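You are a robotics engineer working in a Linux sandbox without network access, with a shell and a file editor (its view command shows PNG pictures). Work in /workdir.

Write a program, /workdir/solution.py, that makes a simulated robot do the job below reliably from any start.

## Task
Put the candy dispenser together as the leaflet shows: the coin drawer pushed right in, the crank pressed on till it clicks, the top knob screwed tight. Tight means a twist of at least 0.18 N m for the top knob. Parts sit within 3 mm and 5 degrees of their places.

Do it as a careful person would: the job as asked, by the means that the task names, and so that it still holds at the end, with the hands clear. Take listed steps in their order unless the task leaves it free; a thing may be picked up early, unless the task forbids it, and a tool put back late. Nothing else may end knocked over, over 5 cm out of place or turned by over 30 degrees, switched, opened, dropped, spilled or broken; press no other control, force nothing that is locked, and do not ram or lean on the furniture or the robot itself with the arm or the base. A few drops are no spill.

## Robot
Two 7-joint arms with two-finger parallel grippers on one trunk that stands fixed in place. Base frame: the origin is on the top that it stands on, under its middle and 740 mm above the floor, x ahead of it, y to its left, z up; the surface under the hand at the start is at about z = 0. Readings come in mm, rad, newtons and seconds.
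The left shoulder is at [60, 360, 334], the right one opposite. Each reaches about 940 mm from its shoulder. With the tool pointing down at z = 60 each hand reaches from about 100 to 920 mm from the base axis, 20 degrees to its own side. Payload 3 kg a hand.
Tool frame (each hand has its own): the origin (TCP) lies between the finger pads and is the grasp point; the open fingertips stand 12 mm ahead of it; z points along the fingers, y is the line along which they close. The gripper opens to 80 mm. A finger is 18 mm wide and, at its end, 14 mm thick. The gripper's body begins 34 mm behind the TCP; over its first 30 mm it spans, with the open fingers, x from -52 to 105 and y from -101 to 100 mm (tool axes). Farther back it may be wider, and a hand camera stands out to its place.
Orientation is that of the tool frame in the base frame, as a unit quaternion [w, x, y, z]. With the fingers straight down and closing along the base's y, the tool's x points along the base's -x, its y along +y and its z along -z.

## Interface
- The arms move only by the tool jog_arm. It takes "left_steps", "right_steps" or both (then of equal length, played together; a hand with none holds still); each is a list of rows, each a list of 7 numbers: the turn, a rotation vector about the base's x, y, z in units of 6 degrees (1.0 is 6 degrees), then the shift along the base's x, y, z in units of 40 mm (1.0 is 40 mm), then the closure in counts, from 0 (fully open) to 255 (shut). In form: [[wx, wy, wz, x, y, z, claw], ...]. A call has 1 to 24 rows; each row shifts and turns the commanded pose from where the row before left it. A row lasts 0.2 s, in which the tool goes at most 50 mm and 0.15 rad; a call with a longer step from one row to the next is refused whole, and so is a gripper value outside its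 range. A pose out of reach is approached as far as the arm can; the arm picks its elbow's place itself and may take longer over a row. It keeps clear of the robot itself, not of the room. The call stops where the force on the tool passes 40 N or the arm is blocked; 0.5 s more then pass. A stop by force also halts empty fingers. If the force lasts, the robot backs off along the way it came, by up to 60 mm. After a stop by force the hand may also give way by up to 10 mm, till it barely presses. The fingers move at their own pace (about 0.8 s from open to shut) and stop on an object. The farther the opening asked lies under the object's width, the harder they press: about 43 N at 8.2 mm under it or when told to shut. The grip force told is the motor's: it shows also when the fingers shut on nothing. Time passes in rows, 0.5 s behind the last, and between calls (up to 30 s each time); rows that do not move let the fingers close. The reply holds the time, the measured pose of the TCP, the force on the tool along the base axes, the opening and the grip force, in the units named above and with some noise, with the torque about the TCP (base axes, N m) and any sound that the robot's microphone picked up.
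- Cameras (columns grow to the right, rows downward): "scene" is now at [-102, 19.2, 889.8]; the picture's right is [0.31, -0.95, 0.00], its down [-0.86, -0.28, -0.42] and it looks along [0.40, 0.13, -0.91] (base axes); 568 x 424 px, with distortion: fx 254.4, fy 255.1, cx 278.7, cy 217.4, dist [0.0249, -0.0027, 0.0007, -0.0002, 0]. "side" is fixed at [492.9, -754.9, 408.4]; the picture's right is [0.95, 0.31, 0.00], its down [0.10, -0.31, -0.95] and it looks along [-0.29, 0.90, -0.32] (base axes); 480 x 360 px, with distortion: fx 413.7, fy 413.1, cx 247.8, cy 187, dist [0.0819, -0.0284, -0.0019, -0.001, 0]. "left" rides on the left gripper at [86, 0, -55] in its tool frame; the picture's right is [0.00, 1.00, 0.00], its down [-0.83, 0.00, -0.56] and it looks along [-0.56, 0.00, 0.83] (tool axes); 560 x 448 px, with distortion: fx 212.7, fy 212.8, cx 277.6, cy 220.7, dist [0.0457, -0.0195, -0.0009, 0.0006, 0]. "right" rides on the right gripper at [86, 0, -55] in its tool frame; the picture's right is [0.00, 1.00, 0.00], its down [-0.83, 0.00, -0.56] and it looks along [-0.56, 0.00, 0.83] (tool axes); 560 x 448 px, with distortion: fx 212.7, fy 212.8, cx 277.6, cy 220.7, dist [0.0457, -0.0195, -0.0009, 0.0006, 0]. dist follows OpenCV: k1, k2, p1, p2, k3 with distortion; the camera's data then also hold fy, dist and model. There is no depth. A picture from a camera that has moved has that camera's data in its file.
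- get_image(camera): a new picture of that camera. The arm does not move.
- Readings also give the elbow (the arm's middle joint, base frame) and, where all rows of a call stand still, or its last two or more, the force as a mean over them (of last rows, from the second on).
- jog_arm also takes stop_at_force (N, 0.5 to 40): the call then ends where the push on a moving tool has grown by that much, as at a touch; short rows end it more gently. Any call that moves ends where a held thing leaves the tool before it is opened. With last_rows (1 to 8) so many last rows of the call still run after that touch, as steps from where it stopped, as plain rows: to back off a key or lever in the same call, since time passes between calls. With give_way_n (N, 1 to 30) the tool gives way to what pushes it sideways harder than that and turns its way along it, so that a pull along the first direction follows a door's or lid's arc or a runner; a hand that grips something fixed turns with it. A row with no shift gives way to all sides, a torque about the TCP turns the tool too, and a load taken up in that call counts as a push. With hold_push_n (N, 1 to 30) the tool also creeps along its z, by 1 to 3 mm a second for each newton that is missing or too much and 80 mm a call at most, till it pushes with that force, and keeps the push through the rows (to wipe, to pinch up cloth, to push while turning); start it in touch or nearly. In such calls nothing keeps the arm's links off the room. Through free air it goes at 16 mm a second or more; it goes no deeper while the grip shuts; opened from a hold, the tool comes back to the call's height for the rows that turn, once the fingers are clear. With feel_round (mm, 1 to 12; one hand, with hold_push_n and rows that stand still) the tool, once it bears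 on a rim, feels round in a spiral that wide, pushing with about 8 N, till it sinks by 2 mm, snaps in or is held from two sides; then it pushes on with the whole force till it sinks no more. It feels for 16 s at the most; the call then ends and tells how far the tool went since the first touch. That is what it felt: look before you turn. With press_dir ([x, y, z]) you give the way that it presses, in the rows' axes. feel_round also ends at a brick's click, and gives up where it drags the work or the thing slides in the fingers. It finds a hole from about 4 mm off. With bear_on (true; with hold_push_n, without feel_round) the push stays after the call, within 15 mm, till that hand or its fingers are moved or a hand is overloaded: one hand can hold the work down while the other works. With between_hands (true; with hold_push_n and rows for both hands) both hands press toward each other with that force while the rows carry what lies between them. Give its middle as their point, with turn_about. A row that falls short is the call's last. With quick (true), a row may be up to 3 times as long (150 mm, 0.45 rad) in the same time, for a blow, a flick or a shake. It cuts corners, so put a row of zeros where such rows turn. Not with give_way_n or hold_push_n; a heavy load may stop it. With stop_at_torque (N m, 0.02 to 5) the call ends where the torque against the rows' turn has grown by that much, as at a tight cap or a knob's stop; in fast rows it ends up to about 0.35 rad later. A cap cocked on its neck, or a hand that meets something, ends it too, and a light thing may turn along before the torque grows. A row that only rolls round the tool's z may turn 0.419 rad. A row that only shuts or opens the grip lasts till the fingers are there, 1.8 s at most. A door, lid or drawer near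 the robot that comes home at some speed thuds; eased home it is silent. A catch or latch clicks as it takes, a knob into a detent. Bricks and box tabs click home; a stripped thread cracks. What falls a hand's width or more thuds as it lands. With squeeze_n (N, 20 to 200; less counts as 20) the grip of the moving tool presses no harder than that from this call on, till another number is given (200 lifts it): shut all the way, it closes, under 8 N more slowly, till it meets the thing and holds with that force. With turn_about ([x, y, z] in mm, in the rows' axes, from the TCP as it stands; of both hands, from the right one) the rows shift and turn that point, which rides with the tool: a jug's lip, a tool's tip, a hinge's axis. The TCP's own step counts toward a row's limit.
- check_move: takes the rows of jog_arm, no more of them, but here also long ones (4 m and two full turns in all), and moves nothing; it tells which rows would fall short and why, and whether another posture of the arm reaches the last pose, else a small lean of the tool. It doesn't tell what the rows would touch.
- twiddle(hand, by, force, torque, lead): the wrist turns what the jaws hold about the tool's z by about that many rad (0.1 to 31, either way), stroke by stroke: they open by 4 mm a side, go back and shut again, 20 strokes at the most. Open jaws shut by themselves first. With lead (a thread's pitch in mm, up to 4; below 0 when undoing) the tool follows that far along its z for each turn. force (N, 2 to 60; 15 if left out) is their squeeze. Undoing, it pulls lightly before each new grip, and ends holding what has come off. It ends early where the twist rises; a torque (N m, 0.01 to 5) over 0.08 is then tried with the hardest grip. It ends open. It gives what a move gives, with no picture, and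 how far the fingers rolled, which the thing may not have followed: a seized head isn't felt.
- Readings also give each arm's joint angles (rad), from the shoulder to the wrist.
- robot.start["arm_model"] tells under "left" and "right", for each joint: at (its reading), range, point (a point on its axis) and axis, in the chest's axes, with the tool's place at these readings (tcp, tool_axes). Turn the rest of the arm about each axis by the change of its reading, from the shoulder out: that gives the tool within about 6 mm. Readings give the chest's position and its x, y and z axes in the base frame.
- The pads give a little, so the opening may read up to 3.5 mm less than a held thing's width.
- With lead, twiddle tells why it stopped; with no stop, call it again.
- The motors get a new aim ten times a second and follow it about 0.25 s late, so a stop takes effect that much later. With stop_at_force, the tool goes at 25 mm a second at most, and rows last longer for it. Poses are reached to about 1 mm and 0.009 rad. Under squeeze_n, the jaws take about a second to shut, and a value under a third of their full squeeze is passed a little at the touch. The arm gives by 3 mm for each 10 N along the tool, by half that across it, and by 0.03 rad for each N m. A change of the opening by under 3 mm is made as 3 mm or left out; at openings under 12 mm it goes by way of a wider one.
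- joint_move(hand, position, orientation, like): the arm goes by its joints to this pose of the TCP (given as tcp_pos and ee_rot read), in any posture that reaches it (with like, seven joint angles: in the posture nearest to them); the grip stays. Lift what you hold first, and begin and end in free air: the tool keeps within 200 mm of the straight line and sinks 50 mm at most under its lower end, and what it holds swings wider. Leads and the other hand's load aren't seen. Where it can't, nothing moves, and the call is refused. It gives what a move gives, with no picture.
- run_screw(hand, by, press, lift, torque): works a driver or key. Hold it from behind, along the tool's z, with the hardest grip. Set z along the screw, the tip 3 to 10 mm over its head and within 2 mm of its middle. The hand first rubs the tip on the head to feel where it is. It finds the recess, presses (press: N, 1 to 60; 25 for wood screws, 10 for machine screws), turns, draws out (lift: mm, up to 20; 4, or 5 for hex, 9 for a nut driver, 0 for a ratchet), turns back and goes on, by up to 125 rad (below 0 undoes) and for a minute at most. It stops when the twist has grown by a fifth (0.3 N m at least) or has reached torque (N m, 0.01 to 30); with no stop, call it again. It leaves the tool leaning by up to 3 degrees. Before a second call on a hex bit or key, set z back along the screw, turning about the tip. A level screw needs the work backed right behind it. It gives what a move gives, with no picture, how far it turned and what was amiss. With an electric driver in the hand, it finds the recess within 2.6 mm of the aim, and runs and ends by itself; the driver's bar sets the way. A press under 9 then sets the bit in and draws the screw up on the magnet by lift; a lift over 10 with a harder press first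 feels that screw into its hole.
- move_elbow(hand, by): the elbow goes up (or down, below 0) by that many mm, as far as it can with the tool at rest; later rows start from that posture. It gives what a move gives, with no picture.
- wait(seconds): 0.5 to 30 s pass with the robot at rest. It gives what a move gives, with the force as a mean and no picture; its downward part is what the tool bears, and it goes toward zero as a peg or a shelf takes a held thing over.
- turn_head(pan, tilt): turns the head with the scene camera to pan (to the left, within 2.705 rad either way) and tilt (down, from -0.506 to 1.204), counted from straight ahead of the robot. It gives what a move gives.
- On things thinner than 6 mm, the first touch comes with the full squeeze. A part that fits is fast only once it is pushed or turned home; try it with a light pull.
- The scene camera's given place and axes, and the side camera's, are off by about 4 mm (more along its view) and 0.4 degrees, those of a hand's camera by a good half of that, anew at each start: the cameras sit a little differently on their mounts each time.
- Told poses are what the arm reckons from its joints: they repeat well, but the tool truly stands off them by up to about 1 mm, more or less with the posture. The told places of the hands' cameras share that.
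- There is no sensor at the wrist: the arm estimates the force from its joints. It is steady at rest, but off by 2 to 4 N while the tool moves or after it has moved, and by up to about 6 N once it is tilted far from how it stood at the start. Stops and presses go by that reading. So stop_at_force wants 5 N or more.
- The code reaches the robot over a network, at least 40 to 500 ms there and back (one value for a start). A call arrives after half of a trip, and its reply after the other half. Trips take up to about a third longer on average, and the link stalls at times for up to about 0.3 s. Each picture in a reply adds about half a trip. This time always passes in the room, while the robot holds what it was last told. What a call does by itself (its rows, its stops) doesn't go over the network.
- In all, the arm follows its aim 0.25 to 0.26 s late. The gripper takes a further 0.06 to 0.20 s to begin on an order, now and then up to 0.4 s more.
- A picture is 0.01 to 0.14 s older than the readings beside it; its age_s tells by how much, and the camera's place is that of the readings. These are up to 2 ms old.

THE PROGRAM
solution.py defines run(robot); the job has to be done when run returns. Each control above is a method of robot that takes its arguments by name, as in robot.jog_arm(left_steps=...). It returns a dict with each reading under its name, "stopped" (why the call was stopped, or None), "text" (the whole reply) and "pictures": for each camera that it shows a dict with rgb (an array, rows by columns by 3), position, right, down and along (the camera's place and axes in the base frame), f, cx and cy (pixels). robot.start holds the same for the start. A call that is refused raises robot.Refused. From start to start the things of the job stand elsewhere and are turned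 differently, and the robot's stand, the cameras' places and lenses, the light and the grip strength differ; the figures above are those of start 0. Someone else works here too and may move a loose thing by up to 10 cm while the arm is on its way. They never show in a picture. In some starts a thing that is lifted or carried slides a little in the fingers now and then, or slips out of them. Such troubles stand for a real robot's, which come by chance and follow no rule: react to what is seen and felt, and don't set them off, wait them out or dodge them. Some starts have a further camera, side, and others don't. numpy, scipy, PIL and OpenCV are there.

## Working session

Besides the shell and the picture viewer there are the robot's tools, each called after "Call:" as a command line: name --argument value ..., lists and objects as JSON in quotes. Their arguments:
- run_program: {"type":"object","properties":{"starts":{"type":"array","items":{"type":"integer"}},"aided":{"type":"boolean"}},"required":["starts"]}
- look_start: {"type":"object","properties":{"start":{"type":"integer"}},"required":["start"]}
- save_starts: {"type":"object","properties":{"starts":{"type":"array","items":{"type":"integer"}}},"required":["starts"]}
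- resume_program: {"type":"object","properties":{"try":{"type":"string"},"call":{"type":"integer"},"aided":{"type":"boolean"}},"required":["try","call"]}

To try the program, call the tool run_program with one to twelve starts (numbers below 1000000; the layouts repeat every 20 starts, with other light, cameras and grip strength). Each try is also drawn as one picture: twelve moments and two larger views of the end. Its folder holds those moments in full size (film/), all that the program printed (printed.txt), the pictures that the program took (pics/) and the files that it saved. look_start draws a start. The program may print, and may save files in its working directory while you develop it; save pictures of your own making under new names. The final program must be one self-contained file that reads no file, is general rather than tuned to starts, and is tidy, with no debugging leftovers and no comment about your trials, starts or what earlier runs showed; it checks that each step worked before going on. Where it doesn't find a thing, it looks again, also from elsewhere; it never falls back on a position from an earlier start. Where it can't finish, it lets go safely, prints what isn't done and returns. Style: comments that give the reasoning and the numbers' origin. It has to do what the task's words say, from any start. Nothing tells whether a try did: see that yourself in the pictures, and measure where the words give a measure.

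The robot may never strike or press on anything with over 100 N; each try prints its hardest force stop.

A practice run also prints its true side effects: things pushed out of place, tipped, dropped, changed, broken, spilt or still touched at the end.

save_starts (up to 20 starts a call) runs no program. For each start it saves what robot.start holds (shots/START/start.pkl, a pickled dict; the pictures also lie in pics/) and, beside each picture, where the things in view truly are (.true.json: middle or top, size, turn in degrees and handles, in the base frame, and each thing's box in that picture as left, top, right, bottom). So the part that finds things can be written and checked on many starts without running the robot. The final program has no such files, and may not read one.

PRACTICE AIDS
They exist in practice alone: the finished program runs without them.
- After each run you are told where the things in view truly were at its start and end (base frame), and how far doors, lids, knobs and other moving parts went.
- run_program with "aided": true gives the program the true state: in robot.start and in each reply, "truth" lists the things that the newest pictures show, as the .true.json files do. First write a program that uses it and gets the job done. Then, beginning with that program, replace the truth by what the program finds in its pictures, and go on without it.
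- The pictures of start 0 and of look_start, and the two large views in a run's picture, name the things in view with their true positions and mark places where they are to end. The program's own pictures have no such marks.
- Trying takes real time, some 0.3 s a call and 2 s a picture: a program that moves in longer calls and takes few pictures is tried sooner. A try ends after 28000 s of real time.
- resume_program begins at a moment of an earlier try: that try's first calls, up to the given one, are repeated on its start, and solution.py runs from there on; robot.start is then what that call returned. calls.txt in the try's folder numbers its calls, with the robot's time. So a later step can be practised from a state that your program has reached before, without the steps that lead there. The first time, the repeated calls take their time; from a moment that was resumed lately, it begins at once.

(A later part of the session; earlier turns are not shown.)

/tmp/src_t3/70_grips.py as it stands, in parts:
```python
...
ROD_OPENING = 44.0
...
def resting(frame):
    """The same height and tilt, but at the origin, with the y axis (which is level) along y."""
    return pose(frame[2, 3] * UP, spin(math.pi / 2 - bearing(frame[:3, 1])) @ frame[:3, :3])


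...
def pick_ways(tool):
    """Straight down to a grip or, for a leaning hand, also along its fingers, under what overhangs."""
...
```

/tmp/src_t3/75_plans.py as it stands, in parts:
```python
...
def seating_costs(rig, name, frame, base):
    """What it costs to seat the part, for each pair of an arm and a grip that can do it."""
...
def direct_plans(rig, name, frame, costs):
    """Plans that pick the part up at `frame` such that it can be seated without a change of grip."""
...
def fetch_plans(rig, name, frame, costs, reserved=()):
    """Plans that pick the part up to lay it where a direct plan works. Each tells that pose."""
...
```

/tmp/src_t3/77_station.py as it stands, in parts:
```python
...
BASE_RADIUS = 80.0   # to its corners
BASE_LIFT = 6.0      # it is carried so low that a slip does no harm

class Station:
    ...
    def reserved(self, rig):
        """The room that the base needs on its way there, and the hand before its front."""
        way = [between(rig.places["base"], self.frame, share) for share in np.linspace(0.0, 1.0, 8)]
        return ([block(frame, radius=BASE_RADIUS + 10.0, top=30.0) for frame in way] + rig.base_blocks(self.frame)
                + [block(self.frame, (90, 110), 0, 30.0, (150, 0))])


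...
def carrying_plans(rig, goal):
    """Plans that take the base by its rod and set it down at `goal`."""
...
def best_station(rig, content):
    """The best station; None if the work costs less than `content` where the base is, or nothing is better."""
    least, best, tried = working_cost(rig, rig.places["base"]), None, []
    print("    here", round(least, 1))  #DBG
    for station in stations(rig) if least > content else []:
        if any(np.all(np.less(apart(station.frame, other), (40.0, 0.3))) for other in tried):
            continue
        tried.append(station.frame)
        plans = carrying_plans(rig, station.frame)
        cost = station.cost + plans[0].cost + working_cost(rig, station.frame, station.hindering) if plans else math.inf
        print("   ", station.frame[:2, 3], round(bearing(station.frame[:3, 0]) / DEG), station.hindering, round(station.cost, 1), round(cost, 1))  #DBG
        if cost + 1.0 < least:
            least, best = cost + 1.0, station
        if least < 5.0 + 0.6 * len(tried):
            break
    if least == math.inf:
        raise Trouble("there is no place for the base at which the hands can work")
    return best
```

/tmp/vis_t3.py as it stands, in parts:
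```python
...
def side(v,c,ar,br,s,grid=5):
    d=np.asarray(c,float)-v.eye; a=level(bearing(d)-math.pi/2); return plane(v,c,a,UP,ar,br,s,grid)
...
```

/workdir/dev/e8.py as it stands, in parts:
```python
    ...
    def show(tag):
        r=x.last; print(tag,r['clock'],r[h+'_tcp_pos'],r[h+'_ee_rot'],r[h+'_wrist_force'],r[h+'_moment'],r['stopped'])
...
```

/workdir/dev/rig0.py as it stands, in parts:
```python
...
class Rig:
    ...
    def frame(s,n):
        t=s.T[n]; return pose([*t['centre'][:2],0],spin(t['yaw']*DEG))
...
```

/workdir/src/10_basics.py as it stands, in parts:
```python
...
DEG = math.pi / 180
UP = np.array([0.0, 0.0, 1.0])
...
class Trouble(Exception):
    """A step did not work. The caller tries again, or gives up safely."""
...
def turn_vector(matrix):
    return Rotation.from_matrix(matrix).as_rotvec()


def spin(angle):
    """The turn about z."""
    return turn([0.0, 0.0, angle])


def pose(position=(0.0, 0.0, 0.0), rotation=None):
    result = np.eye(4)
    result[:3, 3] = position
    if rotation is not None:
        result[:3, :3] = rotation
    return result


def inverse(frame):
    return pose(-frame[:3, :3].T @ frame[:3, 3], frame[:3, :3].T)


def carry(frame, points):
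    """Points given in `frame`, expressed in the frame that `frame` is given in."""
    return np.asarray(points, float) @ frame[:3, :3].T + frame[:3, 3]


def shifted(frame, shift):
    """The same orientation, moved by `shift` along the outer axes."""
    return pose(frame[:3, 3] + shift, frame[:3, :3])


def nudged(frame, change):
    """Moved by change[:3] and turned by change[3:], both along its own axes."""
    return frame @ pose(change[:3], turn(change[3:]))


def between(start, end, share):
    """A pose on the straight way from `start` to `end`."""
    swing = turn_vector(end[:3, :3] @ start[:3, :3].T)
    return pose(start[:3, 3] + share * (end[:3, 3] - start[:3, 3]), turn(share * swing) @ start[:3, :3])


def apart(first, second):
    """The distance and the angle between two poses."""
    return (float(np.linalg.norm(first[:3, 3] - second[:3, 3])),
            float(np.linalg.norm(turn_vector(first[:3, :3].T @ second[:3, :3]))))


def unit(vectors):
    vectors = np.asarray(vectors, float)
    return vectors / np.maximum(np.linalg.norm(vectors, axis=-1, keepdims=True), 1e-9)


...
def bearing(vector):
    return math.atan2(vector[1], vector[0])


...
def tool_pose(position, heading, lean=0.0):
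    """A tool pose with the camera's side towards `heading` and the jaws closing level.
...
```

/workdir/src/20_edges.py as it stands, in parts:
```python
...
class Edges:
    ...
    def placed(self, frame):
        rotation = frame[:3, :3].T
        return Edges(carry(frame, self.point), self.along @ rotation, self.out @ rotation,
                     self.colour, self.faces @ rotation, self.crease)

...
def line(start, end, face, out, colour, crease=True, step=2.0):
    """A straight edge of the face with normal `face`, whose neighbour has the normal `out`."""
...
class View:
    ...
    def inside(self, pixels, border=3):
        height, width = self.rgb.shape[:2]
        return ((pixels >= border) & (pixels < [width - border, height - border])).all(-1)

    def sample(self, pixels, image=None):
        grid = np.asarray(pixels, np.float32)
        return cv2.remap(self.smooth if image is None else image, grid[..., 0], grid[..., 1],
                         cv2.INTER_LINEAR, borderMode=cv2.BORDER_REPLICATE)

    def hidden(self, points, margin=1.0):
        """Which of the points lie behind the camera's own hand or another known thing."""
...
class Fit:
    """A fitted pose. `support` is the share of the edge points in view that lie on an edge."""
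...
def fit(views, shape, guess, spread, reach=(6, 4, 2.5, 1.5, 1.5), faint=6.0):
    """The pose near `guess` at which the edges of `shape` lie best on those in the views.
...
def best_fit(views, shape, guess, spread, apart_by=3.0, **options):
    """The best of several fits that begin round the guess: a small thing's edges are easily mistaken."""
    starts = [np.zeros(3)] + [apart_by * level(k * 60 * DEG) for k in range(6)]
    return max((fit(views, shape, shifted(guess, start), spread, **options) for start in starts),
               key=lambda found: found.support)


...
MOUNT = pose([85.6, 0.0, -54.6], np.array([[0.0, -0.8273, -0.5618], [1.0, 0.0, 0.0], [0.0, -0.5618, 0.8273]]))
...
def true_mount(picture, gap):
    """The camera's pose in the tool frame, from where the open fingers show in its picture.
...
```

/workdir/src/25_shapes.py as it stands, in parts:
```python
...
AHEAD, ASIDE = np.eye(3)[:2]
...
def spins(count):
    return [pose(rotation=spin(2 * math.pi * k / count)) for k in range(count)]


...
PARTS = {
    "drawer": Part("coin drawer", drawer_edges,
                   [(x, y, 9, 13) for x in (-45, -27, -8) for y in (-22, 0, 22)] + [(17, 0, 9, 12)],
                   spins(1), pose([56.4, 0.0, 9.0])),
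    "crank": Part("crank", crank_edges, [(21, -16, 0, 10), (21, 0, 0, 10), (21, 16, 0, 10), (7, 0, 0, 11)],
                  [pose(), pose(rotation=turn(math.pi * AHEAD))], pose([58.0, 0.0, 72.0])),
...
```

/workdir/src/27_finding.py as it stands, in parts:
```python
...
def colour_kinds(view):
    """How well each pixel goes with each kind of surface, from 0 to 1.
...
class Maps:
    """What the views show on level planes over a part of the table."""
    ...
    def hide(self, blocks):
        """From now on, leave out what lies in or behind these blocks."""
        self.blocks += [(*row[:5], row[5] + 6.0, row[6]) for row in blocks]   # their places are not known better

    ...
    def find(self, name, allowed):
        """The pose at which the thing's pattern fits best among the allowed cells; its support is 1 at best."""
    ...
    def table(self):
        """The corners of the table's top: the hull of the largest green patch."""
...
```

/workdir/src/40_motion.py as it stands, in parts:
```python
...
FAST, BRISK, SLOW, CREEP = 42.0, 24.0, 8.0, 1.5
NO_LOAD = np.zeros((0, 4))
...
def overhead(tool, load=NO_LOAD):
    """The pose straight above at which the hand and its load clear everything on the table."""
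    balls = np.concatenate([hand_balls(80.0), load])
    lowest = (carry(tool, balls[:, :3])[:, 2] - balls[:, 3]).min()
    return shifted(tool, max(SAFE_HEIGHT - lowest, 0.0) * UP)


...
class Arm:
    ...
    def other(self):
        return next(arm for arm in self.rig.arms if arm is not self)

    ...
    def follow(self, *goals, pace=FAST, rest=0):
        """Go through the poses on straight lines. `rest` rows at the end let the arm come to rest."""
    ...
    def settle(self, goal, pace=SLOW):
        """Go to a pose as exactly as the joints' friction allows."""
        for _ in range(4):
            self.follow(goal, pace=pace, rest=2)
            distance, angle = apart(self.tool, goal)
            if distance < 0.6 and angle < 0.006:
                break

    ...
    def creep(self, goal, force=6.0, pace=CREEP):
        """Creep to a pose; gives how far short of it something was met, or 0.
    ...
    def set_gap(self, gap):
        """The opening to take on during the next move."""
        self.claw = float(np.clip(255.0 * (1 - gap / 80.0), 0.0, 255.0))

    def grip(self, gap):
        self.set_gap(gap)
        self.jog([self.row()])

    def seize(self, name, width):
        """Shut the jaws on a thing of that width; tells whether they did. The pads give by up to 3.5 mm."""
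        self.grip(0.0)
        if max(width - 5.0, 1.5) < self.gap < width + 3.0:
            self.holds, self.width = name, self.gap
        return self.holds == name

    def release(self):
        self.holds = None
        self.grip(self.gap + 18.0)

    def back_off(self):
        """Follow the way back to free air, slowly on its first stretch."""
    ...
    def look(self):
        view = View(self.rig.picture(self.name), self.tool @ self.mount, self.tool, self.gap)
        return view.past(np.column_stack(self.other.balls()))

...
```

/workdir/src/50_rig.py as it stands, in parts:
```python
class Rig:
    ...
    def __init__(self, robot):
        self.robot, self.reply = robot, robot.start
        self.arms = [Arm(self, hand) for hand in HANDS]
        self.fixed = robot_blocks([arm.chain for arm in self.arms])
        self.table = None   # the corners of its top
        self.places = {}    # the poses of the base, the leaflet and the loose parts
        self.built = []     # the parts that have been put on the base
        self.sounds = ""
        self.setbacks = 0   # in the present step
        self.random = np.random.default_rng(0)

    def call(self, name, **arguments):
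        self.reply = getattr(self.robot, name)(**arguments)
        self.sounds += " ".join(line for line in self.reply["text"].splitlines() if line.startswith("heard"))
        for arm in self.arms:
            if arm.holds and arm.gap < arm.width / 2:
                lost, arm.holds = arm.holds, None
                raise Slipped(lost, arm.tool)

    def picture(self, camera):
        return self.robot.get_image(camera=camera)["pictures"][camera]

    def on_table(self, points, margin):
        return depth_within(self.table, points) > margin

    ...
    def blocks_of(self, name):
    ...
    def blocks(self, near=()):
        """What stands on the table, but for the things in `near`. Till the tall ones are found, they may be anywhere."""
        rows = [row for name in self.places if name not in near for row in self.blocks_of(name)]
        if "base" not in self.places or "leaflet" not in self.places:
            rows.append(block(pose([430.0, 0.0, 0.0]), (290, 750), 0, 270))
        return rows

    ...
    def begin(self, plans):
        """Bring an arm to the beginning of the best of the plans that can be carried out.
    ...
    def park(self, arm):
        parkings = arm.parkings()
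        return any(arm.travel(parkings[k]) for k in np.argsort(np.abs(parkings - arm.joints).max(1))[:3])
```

View /tmp/a.png

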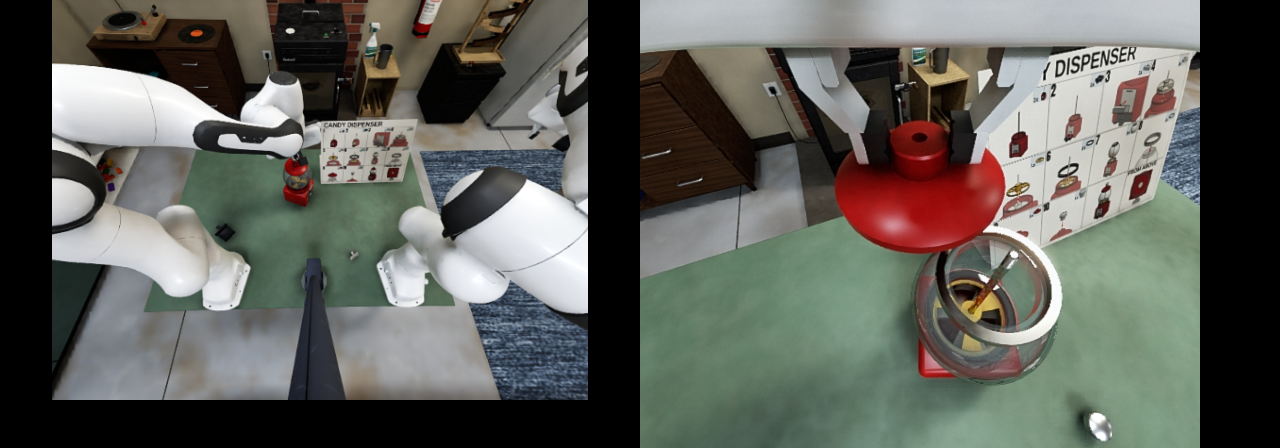

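View /workdir/runs/018_start16/film.png

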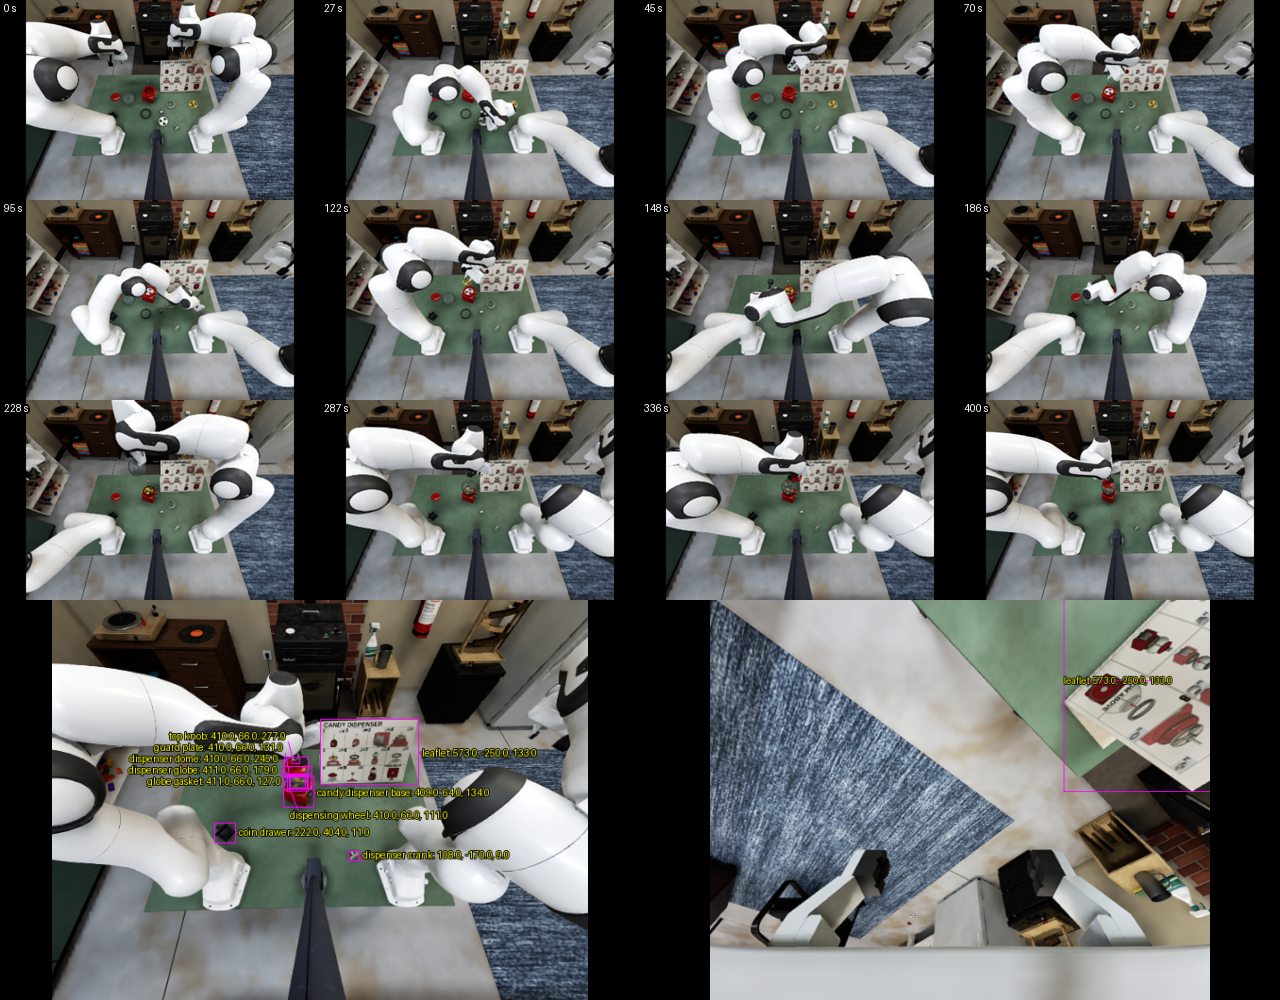

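```bash
cd /workdir && python3 - <<'E'
s=open('src/50_rig.py').read()
old=s[s.index("        for arm in self.arms:\n            if arm.holds"):s.index("    def picture(self")]
new='''        for arm in self.arms:
            told = f"{arm.name} hand): the held thing left" in self.reply["text"]
            if arm.holds and (told or arm.gap < arm.width / 2):
                self.last_seen[arm.holds], arm.holds = arm.tool[:3, 3], None
                raise Trouble("it slipped out of the fingers")

'''
s=s.replace(old,new)
s=s.replace('''        self.sounds = ""
''','''        self.last_seen = {}   # where things were before they went missing
        self.sounds = ""
''')
open('src/50_rig.py','w').write(s)
E
cat > src/60_survey.py <<'E'


# ---------------------------------------------------------------------------
# Looking over the table
# ---------------------------------------------------------------------------

EYE_HEIGHT = 445.0   # from here a hand's camera covers about 900 x 550 mm, at 2 mm a pixel
FIRST_VIEWS = ((380.0, -470.0), (380.0, 470.0), (380.0, 150.0), (380.0, -150.0))
FURTHER_VIEWS = ((230.0, -190.0), (230.0, 190.0), (560.0, 300.0), (560.0, -300.0), (200.0, 600.0), (200.0, -600.0))


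def title_of(name):
    return PARTS[name].title if name in PARTS else name


def view_from(rig, place, heading=math.pi):
    """A picture straight down from above `place`, clearest towards `heading`; None if no arm gets there."""
    eye = np.array([*place[:2], EYE_HEIGHT])
    offsets = np.array([0, 1, -1, 2, -2, 3, -3, 4, -4, 6]) * 30 * DEG
    tools = [tool_pose([0.0, 0.0, 0.0], heading + offset, 34 * DEG) for offset in offsets]   # the camera's own slant
    plans = rig.plans([[shifted(tool, eye - (tool @ MOUNT)[:3, 3])] for tool in tools],
                      [arm for arm in rig.arms if not arm.holds], gap=80.0, load=NO_LOAD, blocks=rig.blocks())
    for plan in plans:
        plan.cost += 0.6 * abs(offsets[plan.index]) + 0.002 * np.linalg.norm((plan.arm.chain.points[1] - eye)[:2])
    try:
        arm = rig.begin(plans).arm
    except Trouble:
        return None
    if np.linalg.norm((arm.other.tool[:3, 3] - eye)[:2]) < 480.0:
        rig.park(arm.other)
    arm.grip(80.0)
    return arm.look()


def square_up(views, guess):
    """The base's pose from a rough place, but for which of its sides is the front."""
    fits = [fit(views, square_edges, pose(guess[:3, 3], spin(angle * DEG)), [15.0, 15.0, 0.0, 0.0, 0.0, 0.2],
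                reach=(14, 9, 6, 4, 2.5, 1.5, 1.5)) for angle in (0, 22, 45, 67)]
    return max(fits, key=lambda found: found.support)


def redness(views, side):
    """How red that side of the base is where the front has its chrome plate; None if it does not show."""
    points = carry(side, [(57.0, y, z) for y in range(-20, 21, 5) for z in range(42, 86, 5)])
    red = seen = 0.0
    for view in views:
        pixels = view.pixels(points)
        weight = np.maximum(unit(view.eye - points) @ side[:3, 0] - 0.1, 0.0) * view.inside(pixels) * ~view.hidden(points)
        red += (weight * view.sample(pixels[None], colour_kinds(view)["red"])[0]).mean()
        seen += weight.mean()
    return red / seen if seen > 0.05 else None


def find_front(rig, views):
    """Turn the base's frame to its front, the one side that is not red. Sides that do not show are looked at."""
    sides = [rig.places["base"] @ twin for twin in spins(4)]
    looked = []
    while True:
        reds = [redness(views, side) for side in sides]
        unseen = [k for k, red in enumerate(reds) if red is None]
        fronts = [k for k, red in enumerate(reds) if red is not None and red < 0.5] or unseen
        log("front", reds)  #DBG
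        if len(fronts) == 1:
            rig.places["base"] = sides[fronts[0]]
            return
        # The side away from the robot is the easier one to get before.
        left = sorted(set(fronts) - set(looked), key=lambda k: -sides[k][0, 0])
        if not left:
            raise Trouble("the base's front does not show")
        looked.append(left[0])
        view = view_from(rig, carry(sides[left[0]], 190.0 * AHEAD), bearing(-sides[left[0]][:3, 0]))
        views = views + [view] * (view is not None)


def locate(rig, views, names, bounds=WORKSPACE):
    """Note the places of those things that show clearly. Gives the best guesses for the others."""
    maps = Maps(views, bounds)
    maps.hide(rig.fixed)
    if rig.table is None:
        rig.table = maps.table()
    maps.hide([row for name in rig.places if name not in names for row in rig.blocks_of(name)])
    allowed, doubts = rig.on_table(maps.cells, 10.0), {}
    for name in (name for name in PATTERNS if name in names):
        found = maps.find(name, allowed)
        log("find", name, found.support, at=(name, found.frame))  #DBG
        if found.support < CLEAR[name]:
            doubts[name] = found.frame
            continue
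        rig.places[name] = square_up(views, found.frame).frame if name == "base" else found.frame
        maps.hide(rig.blocks_of(name))
    return doubts


def search(rig, names, first):
    """Find these things from above the places `first`; then from above the best guesses, and from all over the table."""
    views, visited, missing = [], [], list(names)
    further = [place for place in FIRST_VIEWS + FURTHER_VIEWS if place not in first]
    next_places = list(first)
    while missing:
        if not next_places:
            raise Trouble(f"the {title_of(missing[0])} is not to be found")
        visited += next_places
        views += [view for view in (view_from(rig, place) for place in next_places) if view]
        doubts = locate(rig, views, missing) if views else dict.fromkeys(missing)
        missing = list(doubts)
        guesses = [tuple(frame[:2, 3]) for frame in doubts.values() if frame is not None and len(visited) < 16]
        guesses = [place for place in guesses if min(math.dist(place, other) for other in visited) > 70.0]
        next_places, further = (guesses[:1], further) if guesses else (further[:2], further[2:])
    if "base" in names:
        find_front(rig, views)


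def find_again(rig, name):
    """Find a thing that is not where it was thought to be."""
    near = rig.last_seen.pop(name) if name in rig.last_seen else rig.places[name][:3, 3]
    rig.last_seen[name] = near
    search(rig, [name], [tuple(near[:2])])
    del rig.last_seen[name]


def check_place(rig, view, name):
    """From above a part, see that it is still there, and that nothing tall has been put in the hand's way."""
    middle = rig.places[name][:3, 3]
    bounds = middle[:2] + np.array([[-190.0], [190.0]])
    near = [other for other in {name, "globe"} & set(rig.places) if apart(rig.places[other], rig.places[name])[0] < 300.0]
    before = dict(rig.places)
    locate(rig, [view], near, bounds)
    moved = [other for other in near if apart(before[other], rig.places[other])[0] > 14.0]
    rig.places = before | {other: rig.places[other] for other in moved}
    if moved:
        raise Trouble(f"the {title_of(moved[0])} has been moved")


def measure_base(rig, views):
    """The base's pose from close views."""
    spread, reach = [5.0, 5.0, 0.7, 0.0, 0.0, 0.1], (9, 6, 4, 2.5, 1.5, 1.5)
    found = fit(views, base_edges, rig.places["base"], spread, reach)
    if found.support < 0.45:
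        found = best_fit(views, base_edges, rig.places["base"], spread, apart_by=7.0, reach=reach)
    log("base", found.support, found.count, at=("base", found.frame))  #DBG
    if found.support < 0.25 or found.count < 40:
        rig.last_seen["base"] = rig.places["base"][:3, 3]
        raise Trouble("the base is not where it was")
    rig.places["base"] = shifted(found.frame, -found.frame[2, 3] * UP)   # its height is known better than it is seen
    return rig.places["base"]


def survey(rig):
    """Find out where the hands' cameras truly sit, and where everything is."""
    for arm in rig.arms:
        arm.mount = true_mount(rig.reply["pictures"][arm.name], arm.gap).frame
    for arm in rig.arms:
        arm.follow(shifted(overhead(arm.tool), 70.0 * UP))
    search(rig, list(PATTERNS), FIRST_VIEWS)
E
cat > src/80_steps.py <<'E'


# ---------------------------------------------------------------------------
# Taking a part, laying it down, and moving the base
# ---------------------------------------------------------------------------

def measure_lying(name, views, guess):
    """The pose of a part on the table: only its place and its turn about the upright are open."""
    rest, edges = resting(guess), PARTS[name].edges
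    to_part = inverse(rest)
    turns = 0.2 if len(PARTS[name].twins) < 24 else 0.0
    found = best_fit(views, lambda eye, up: edges(carry(to_part, eye), rest[2, :3]).placed(rest), guess @ to_part,
                     [6.0, 6.0, 0.02, 0.0, 0.0, turns], reach=(9, 6, 4, 2.5, 1.5, 1.5))
    return Fit(found.frame @ rest, found.support, found.count)


def measure_held(arm, view):
    """Note where the part sits in the hand. Between flat pads it can slide along them and turn about their line."""
    edges, held, to_part = PARTS[arm.holds].edges, arm.held, inverse(arm.held)

    def shape(eye, up):
        return edges(carry(to_part, eye), to_part[:3, :3] @ up).placed(held)

    spread = [1.5, 0.3, 1.5, 0.01, 0.03, 0.01]
    found = fit([view], shape, view.tool, spread, reach=(4, 2.5, 1.5, 1.5))
    starts = [(x, 0.0, z, 0.0, swing, 0.0) for x, z, swing in (
        (4, 0, 0), (-4, 0, 0), (0, 4, 0), (0, -3, 0), (0, 8, 0), (0, 0, 0.15), (0, 0, -0.15), (0, 0, 0.35), (0, 0, -0.35))]
    slid = max((fit([view], shape, nudged(view.tool, np.array(start)), 3 * np.array(spread)) for start in starts),
               key=lambda other: other.support)
    log("in hand", arm.holds, arm.gap, *[(round(f.support, 2), f.count, (inverse(view.tool) @ f.frame)[:3, 3], turn_vector((inverse(view.tool) @ f.frame)[:3, :3]) / DEG) for f in (found, slid)], at=(arm.holds, view.tool @ held))  #DBG
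    if slid.support > found.support + 0.15:
        found = slid
    return inverse(view.tool) @ found.frame @ held


def come_down(arm, tool):
    """Go on to a pose at the table, the last stretch by feel; gives how far short of it something was met."""
    arm.follow(between(tool, arm.tool, min(26.0 / apart(arm.tool, tool)[0], 1.0)), pace=1.5 * SLOW, rest=1)
    short = arm.creep(tool, force=8.0, pace=2.5)
    if not short and apart(arm.tool, tool)[0] > 0.7:
        arm.settle(tool)
    return short


def take(rig, name, plans):
    """Pick the part up by the best of the plans, after a close look. Gives that plan."""
    plan = rig.begin(plans)
    arm, grip, (top, above, hover, tool) = plan.arm, plan.grip, plan.way
    log("take", name, arm.name, "lean", round(math.asin(tool[2, 0]) / DEG), "cost", plan.cost)  #DBG
    arm.set_gap(grip.opening)
    arm.follow(top, rest=2)
    check_place(rig, arm.look(), name)
    arm.way_back = [above, top]
    arm.follow(above, hover, rest=2)
    found = measure_lying(name, [arm.look()], rig.places[name])
    log("lying", name, found.support, found.count, at=(name, found.frame))  #DBG
    if found.support < 0.3:
        raise Trouble("it is not where it was")
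    tool = found.frame @ inverse(rig.places[name]) @ tool
    rig.places[name] = found.frame
    arm.way_back = [shifted(hover, tool[:3, 3] - plan.way[-1][:3, 3]), above, top]
    if come_down(arm, tool) > 1.0:
        raise Trouble("a finger met something on the way down")
    # The jaws centre it between them, so it can be off only in the other two directions.
    arm.held = shifted(inverse(tool) @ found.frame, (inverse(arm.tool) @ tool)[:3, 3] * [1.0, 0.0, 1.0])
    if not arm.seize(name, grip.width):
        raise Trouble("the jaws did not shut on it")
    del rig.places[name]
    arm.back_off()
    return plan


def lay_down(rig, arm, goals):
    """Lay what the hand holds on the table, at the first of these poses that it can get to."""
    name = arm.holds
    twins = [pose()] if name == "crank" else PARTS[name].twins
    for goal in goals:
        plans = rig.plans([way for twin in twins for way in pick_ways(goal @ twin @ inverse(arm.held))], [arm],
                          gap=arm.gap + 20.0, load=NO_LOAD, blocks=rig.blocks())
        if plans:
            break
    else:
        raise Trouble("there is no place to lay it down")
    top, above, hover, tool = rig.begin(plans).way
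    arm.way_back = [hover, above, top]
    arm.follow(top, above, hover, rest=1)
    come_down(arm, shifted(tool, 0.5 * UP))
    rig.places[name] = tool @ arm.held
    arm.release()
    arm.back_off()


def move_part(rig, name, costs, reserved=()):
    """Lay the part where it can be picked up with a grip that seats it."""
    plan = take(rig, name, fetch_plans(rig, name, rig.places[name], costs, reserved))
    lay_down(rig, plan.arm, [plan.goal])


def pick_up(rig, name):
    """Take the part with a grip that can seat it. Gives the arm."""
    for _ in range(3):
        costs = seating_costs(rig, name, rig.places[name], rig.places["base"])
        plans = direct_plans(rig, name, rig.places[name], costs)
        if plans:
            plan = take(rig, name, plans)
            rig.lay = resting(plan.way[-1] @ plan.arm.held)
            return plan.arm
        if costs:
            move_part(rig, name, costs)
        else:
            place_base(rig)
    raise Trouble("no grip on it would bring it to its seat")


def carry_base(rig, goal):
    """Take the base by its rod and set it down at `goal`."""
    plan = rig.begin(carrying_plans(rig, goal))
    arm, (top, tool, lifted, arrived, end, above_end), planned = plan.arm, plan.way, rig.places["base"]
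    arm.set_gap(ROD_OPENING)
    arm.follow(top, rest=2)
    shift = (measure_base(rig, [arm.look()]) - planned)[:3, 3]
    arm.way_back = [top]
    come_down(arm, shifted(tool, shift))
    if not arm.seize("base", 6.0):
        raise Trouble("the jaws did not shut on the base's rod")
    arm.way_back, rig.last_seen["base"] = [], goal[:3, 3]
    arm.settle(shifted(lifted, shift), pace=SLOW / 2)   # the arm gives under its weight
    arm.follow(arrived, pace=1.5 * SLOW, rest=1)
    arm.follow(end, pace=CREEP)
    rig.places["base"] = goal
    arm.release()
    arm.back_off()
    find_again(rig, "base")   # it may have turned in the grip


def place_base(rig):
    """See that the base stands where the hands can get at its front and over its rod."""
    for content in (5.0, 9.0, 14.0):
        station = best_station(rig, content)
        if station is None:
            return
        for name in station.hindering:
            move_part(rig, name, seating_costs(rig, name, rig.places[name], station.frame), station.reserved(rig))
        if any(np.greater(apart(station.frame, rig.places["base"]), (10.0, 0.1))):
            carry_base(rig, station.frame)
E
python3 - <<'E'
s=open('/workdir/src/77_station.py').read()
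s=s.replace('''    print("    here", round(least, 1))  #DBG
''','''    log("here", least)  #DBG
''').replace('''        print("   ", station.frame[:2, 3]''','''        log("station", station.frame[:2, 3]''').replace("BASE_LIFT = 6.0 ","BASE_LIFT = 8.0 ")
open('/workdir/src/77_station.py','w').write(s)
E
```

```text
(no output)
```

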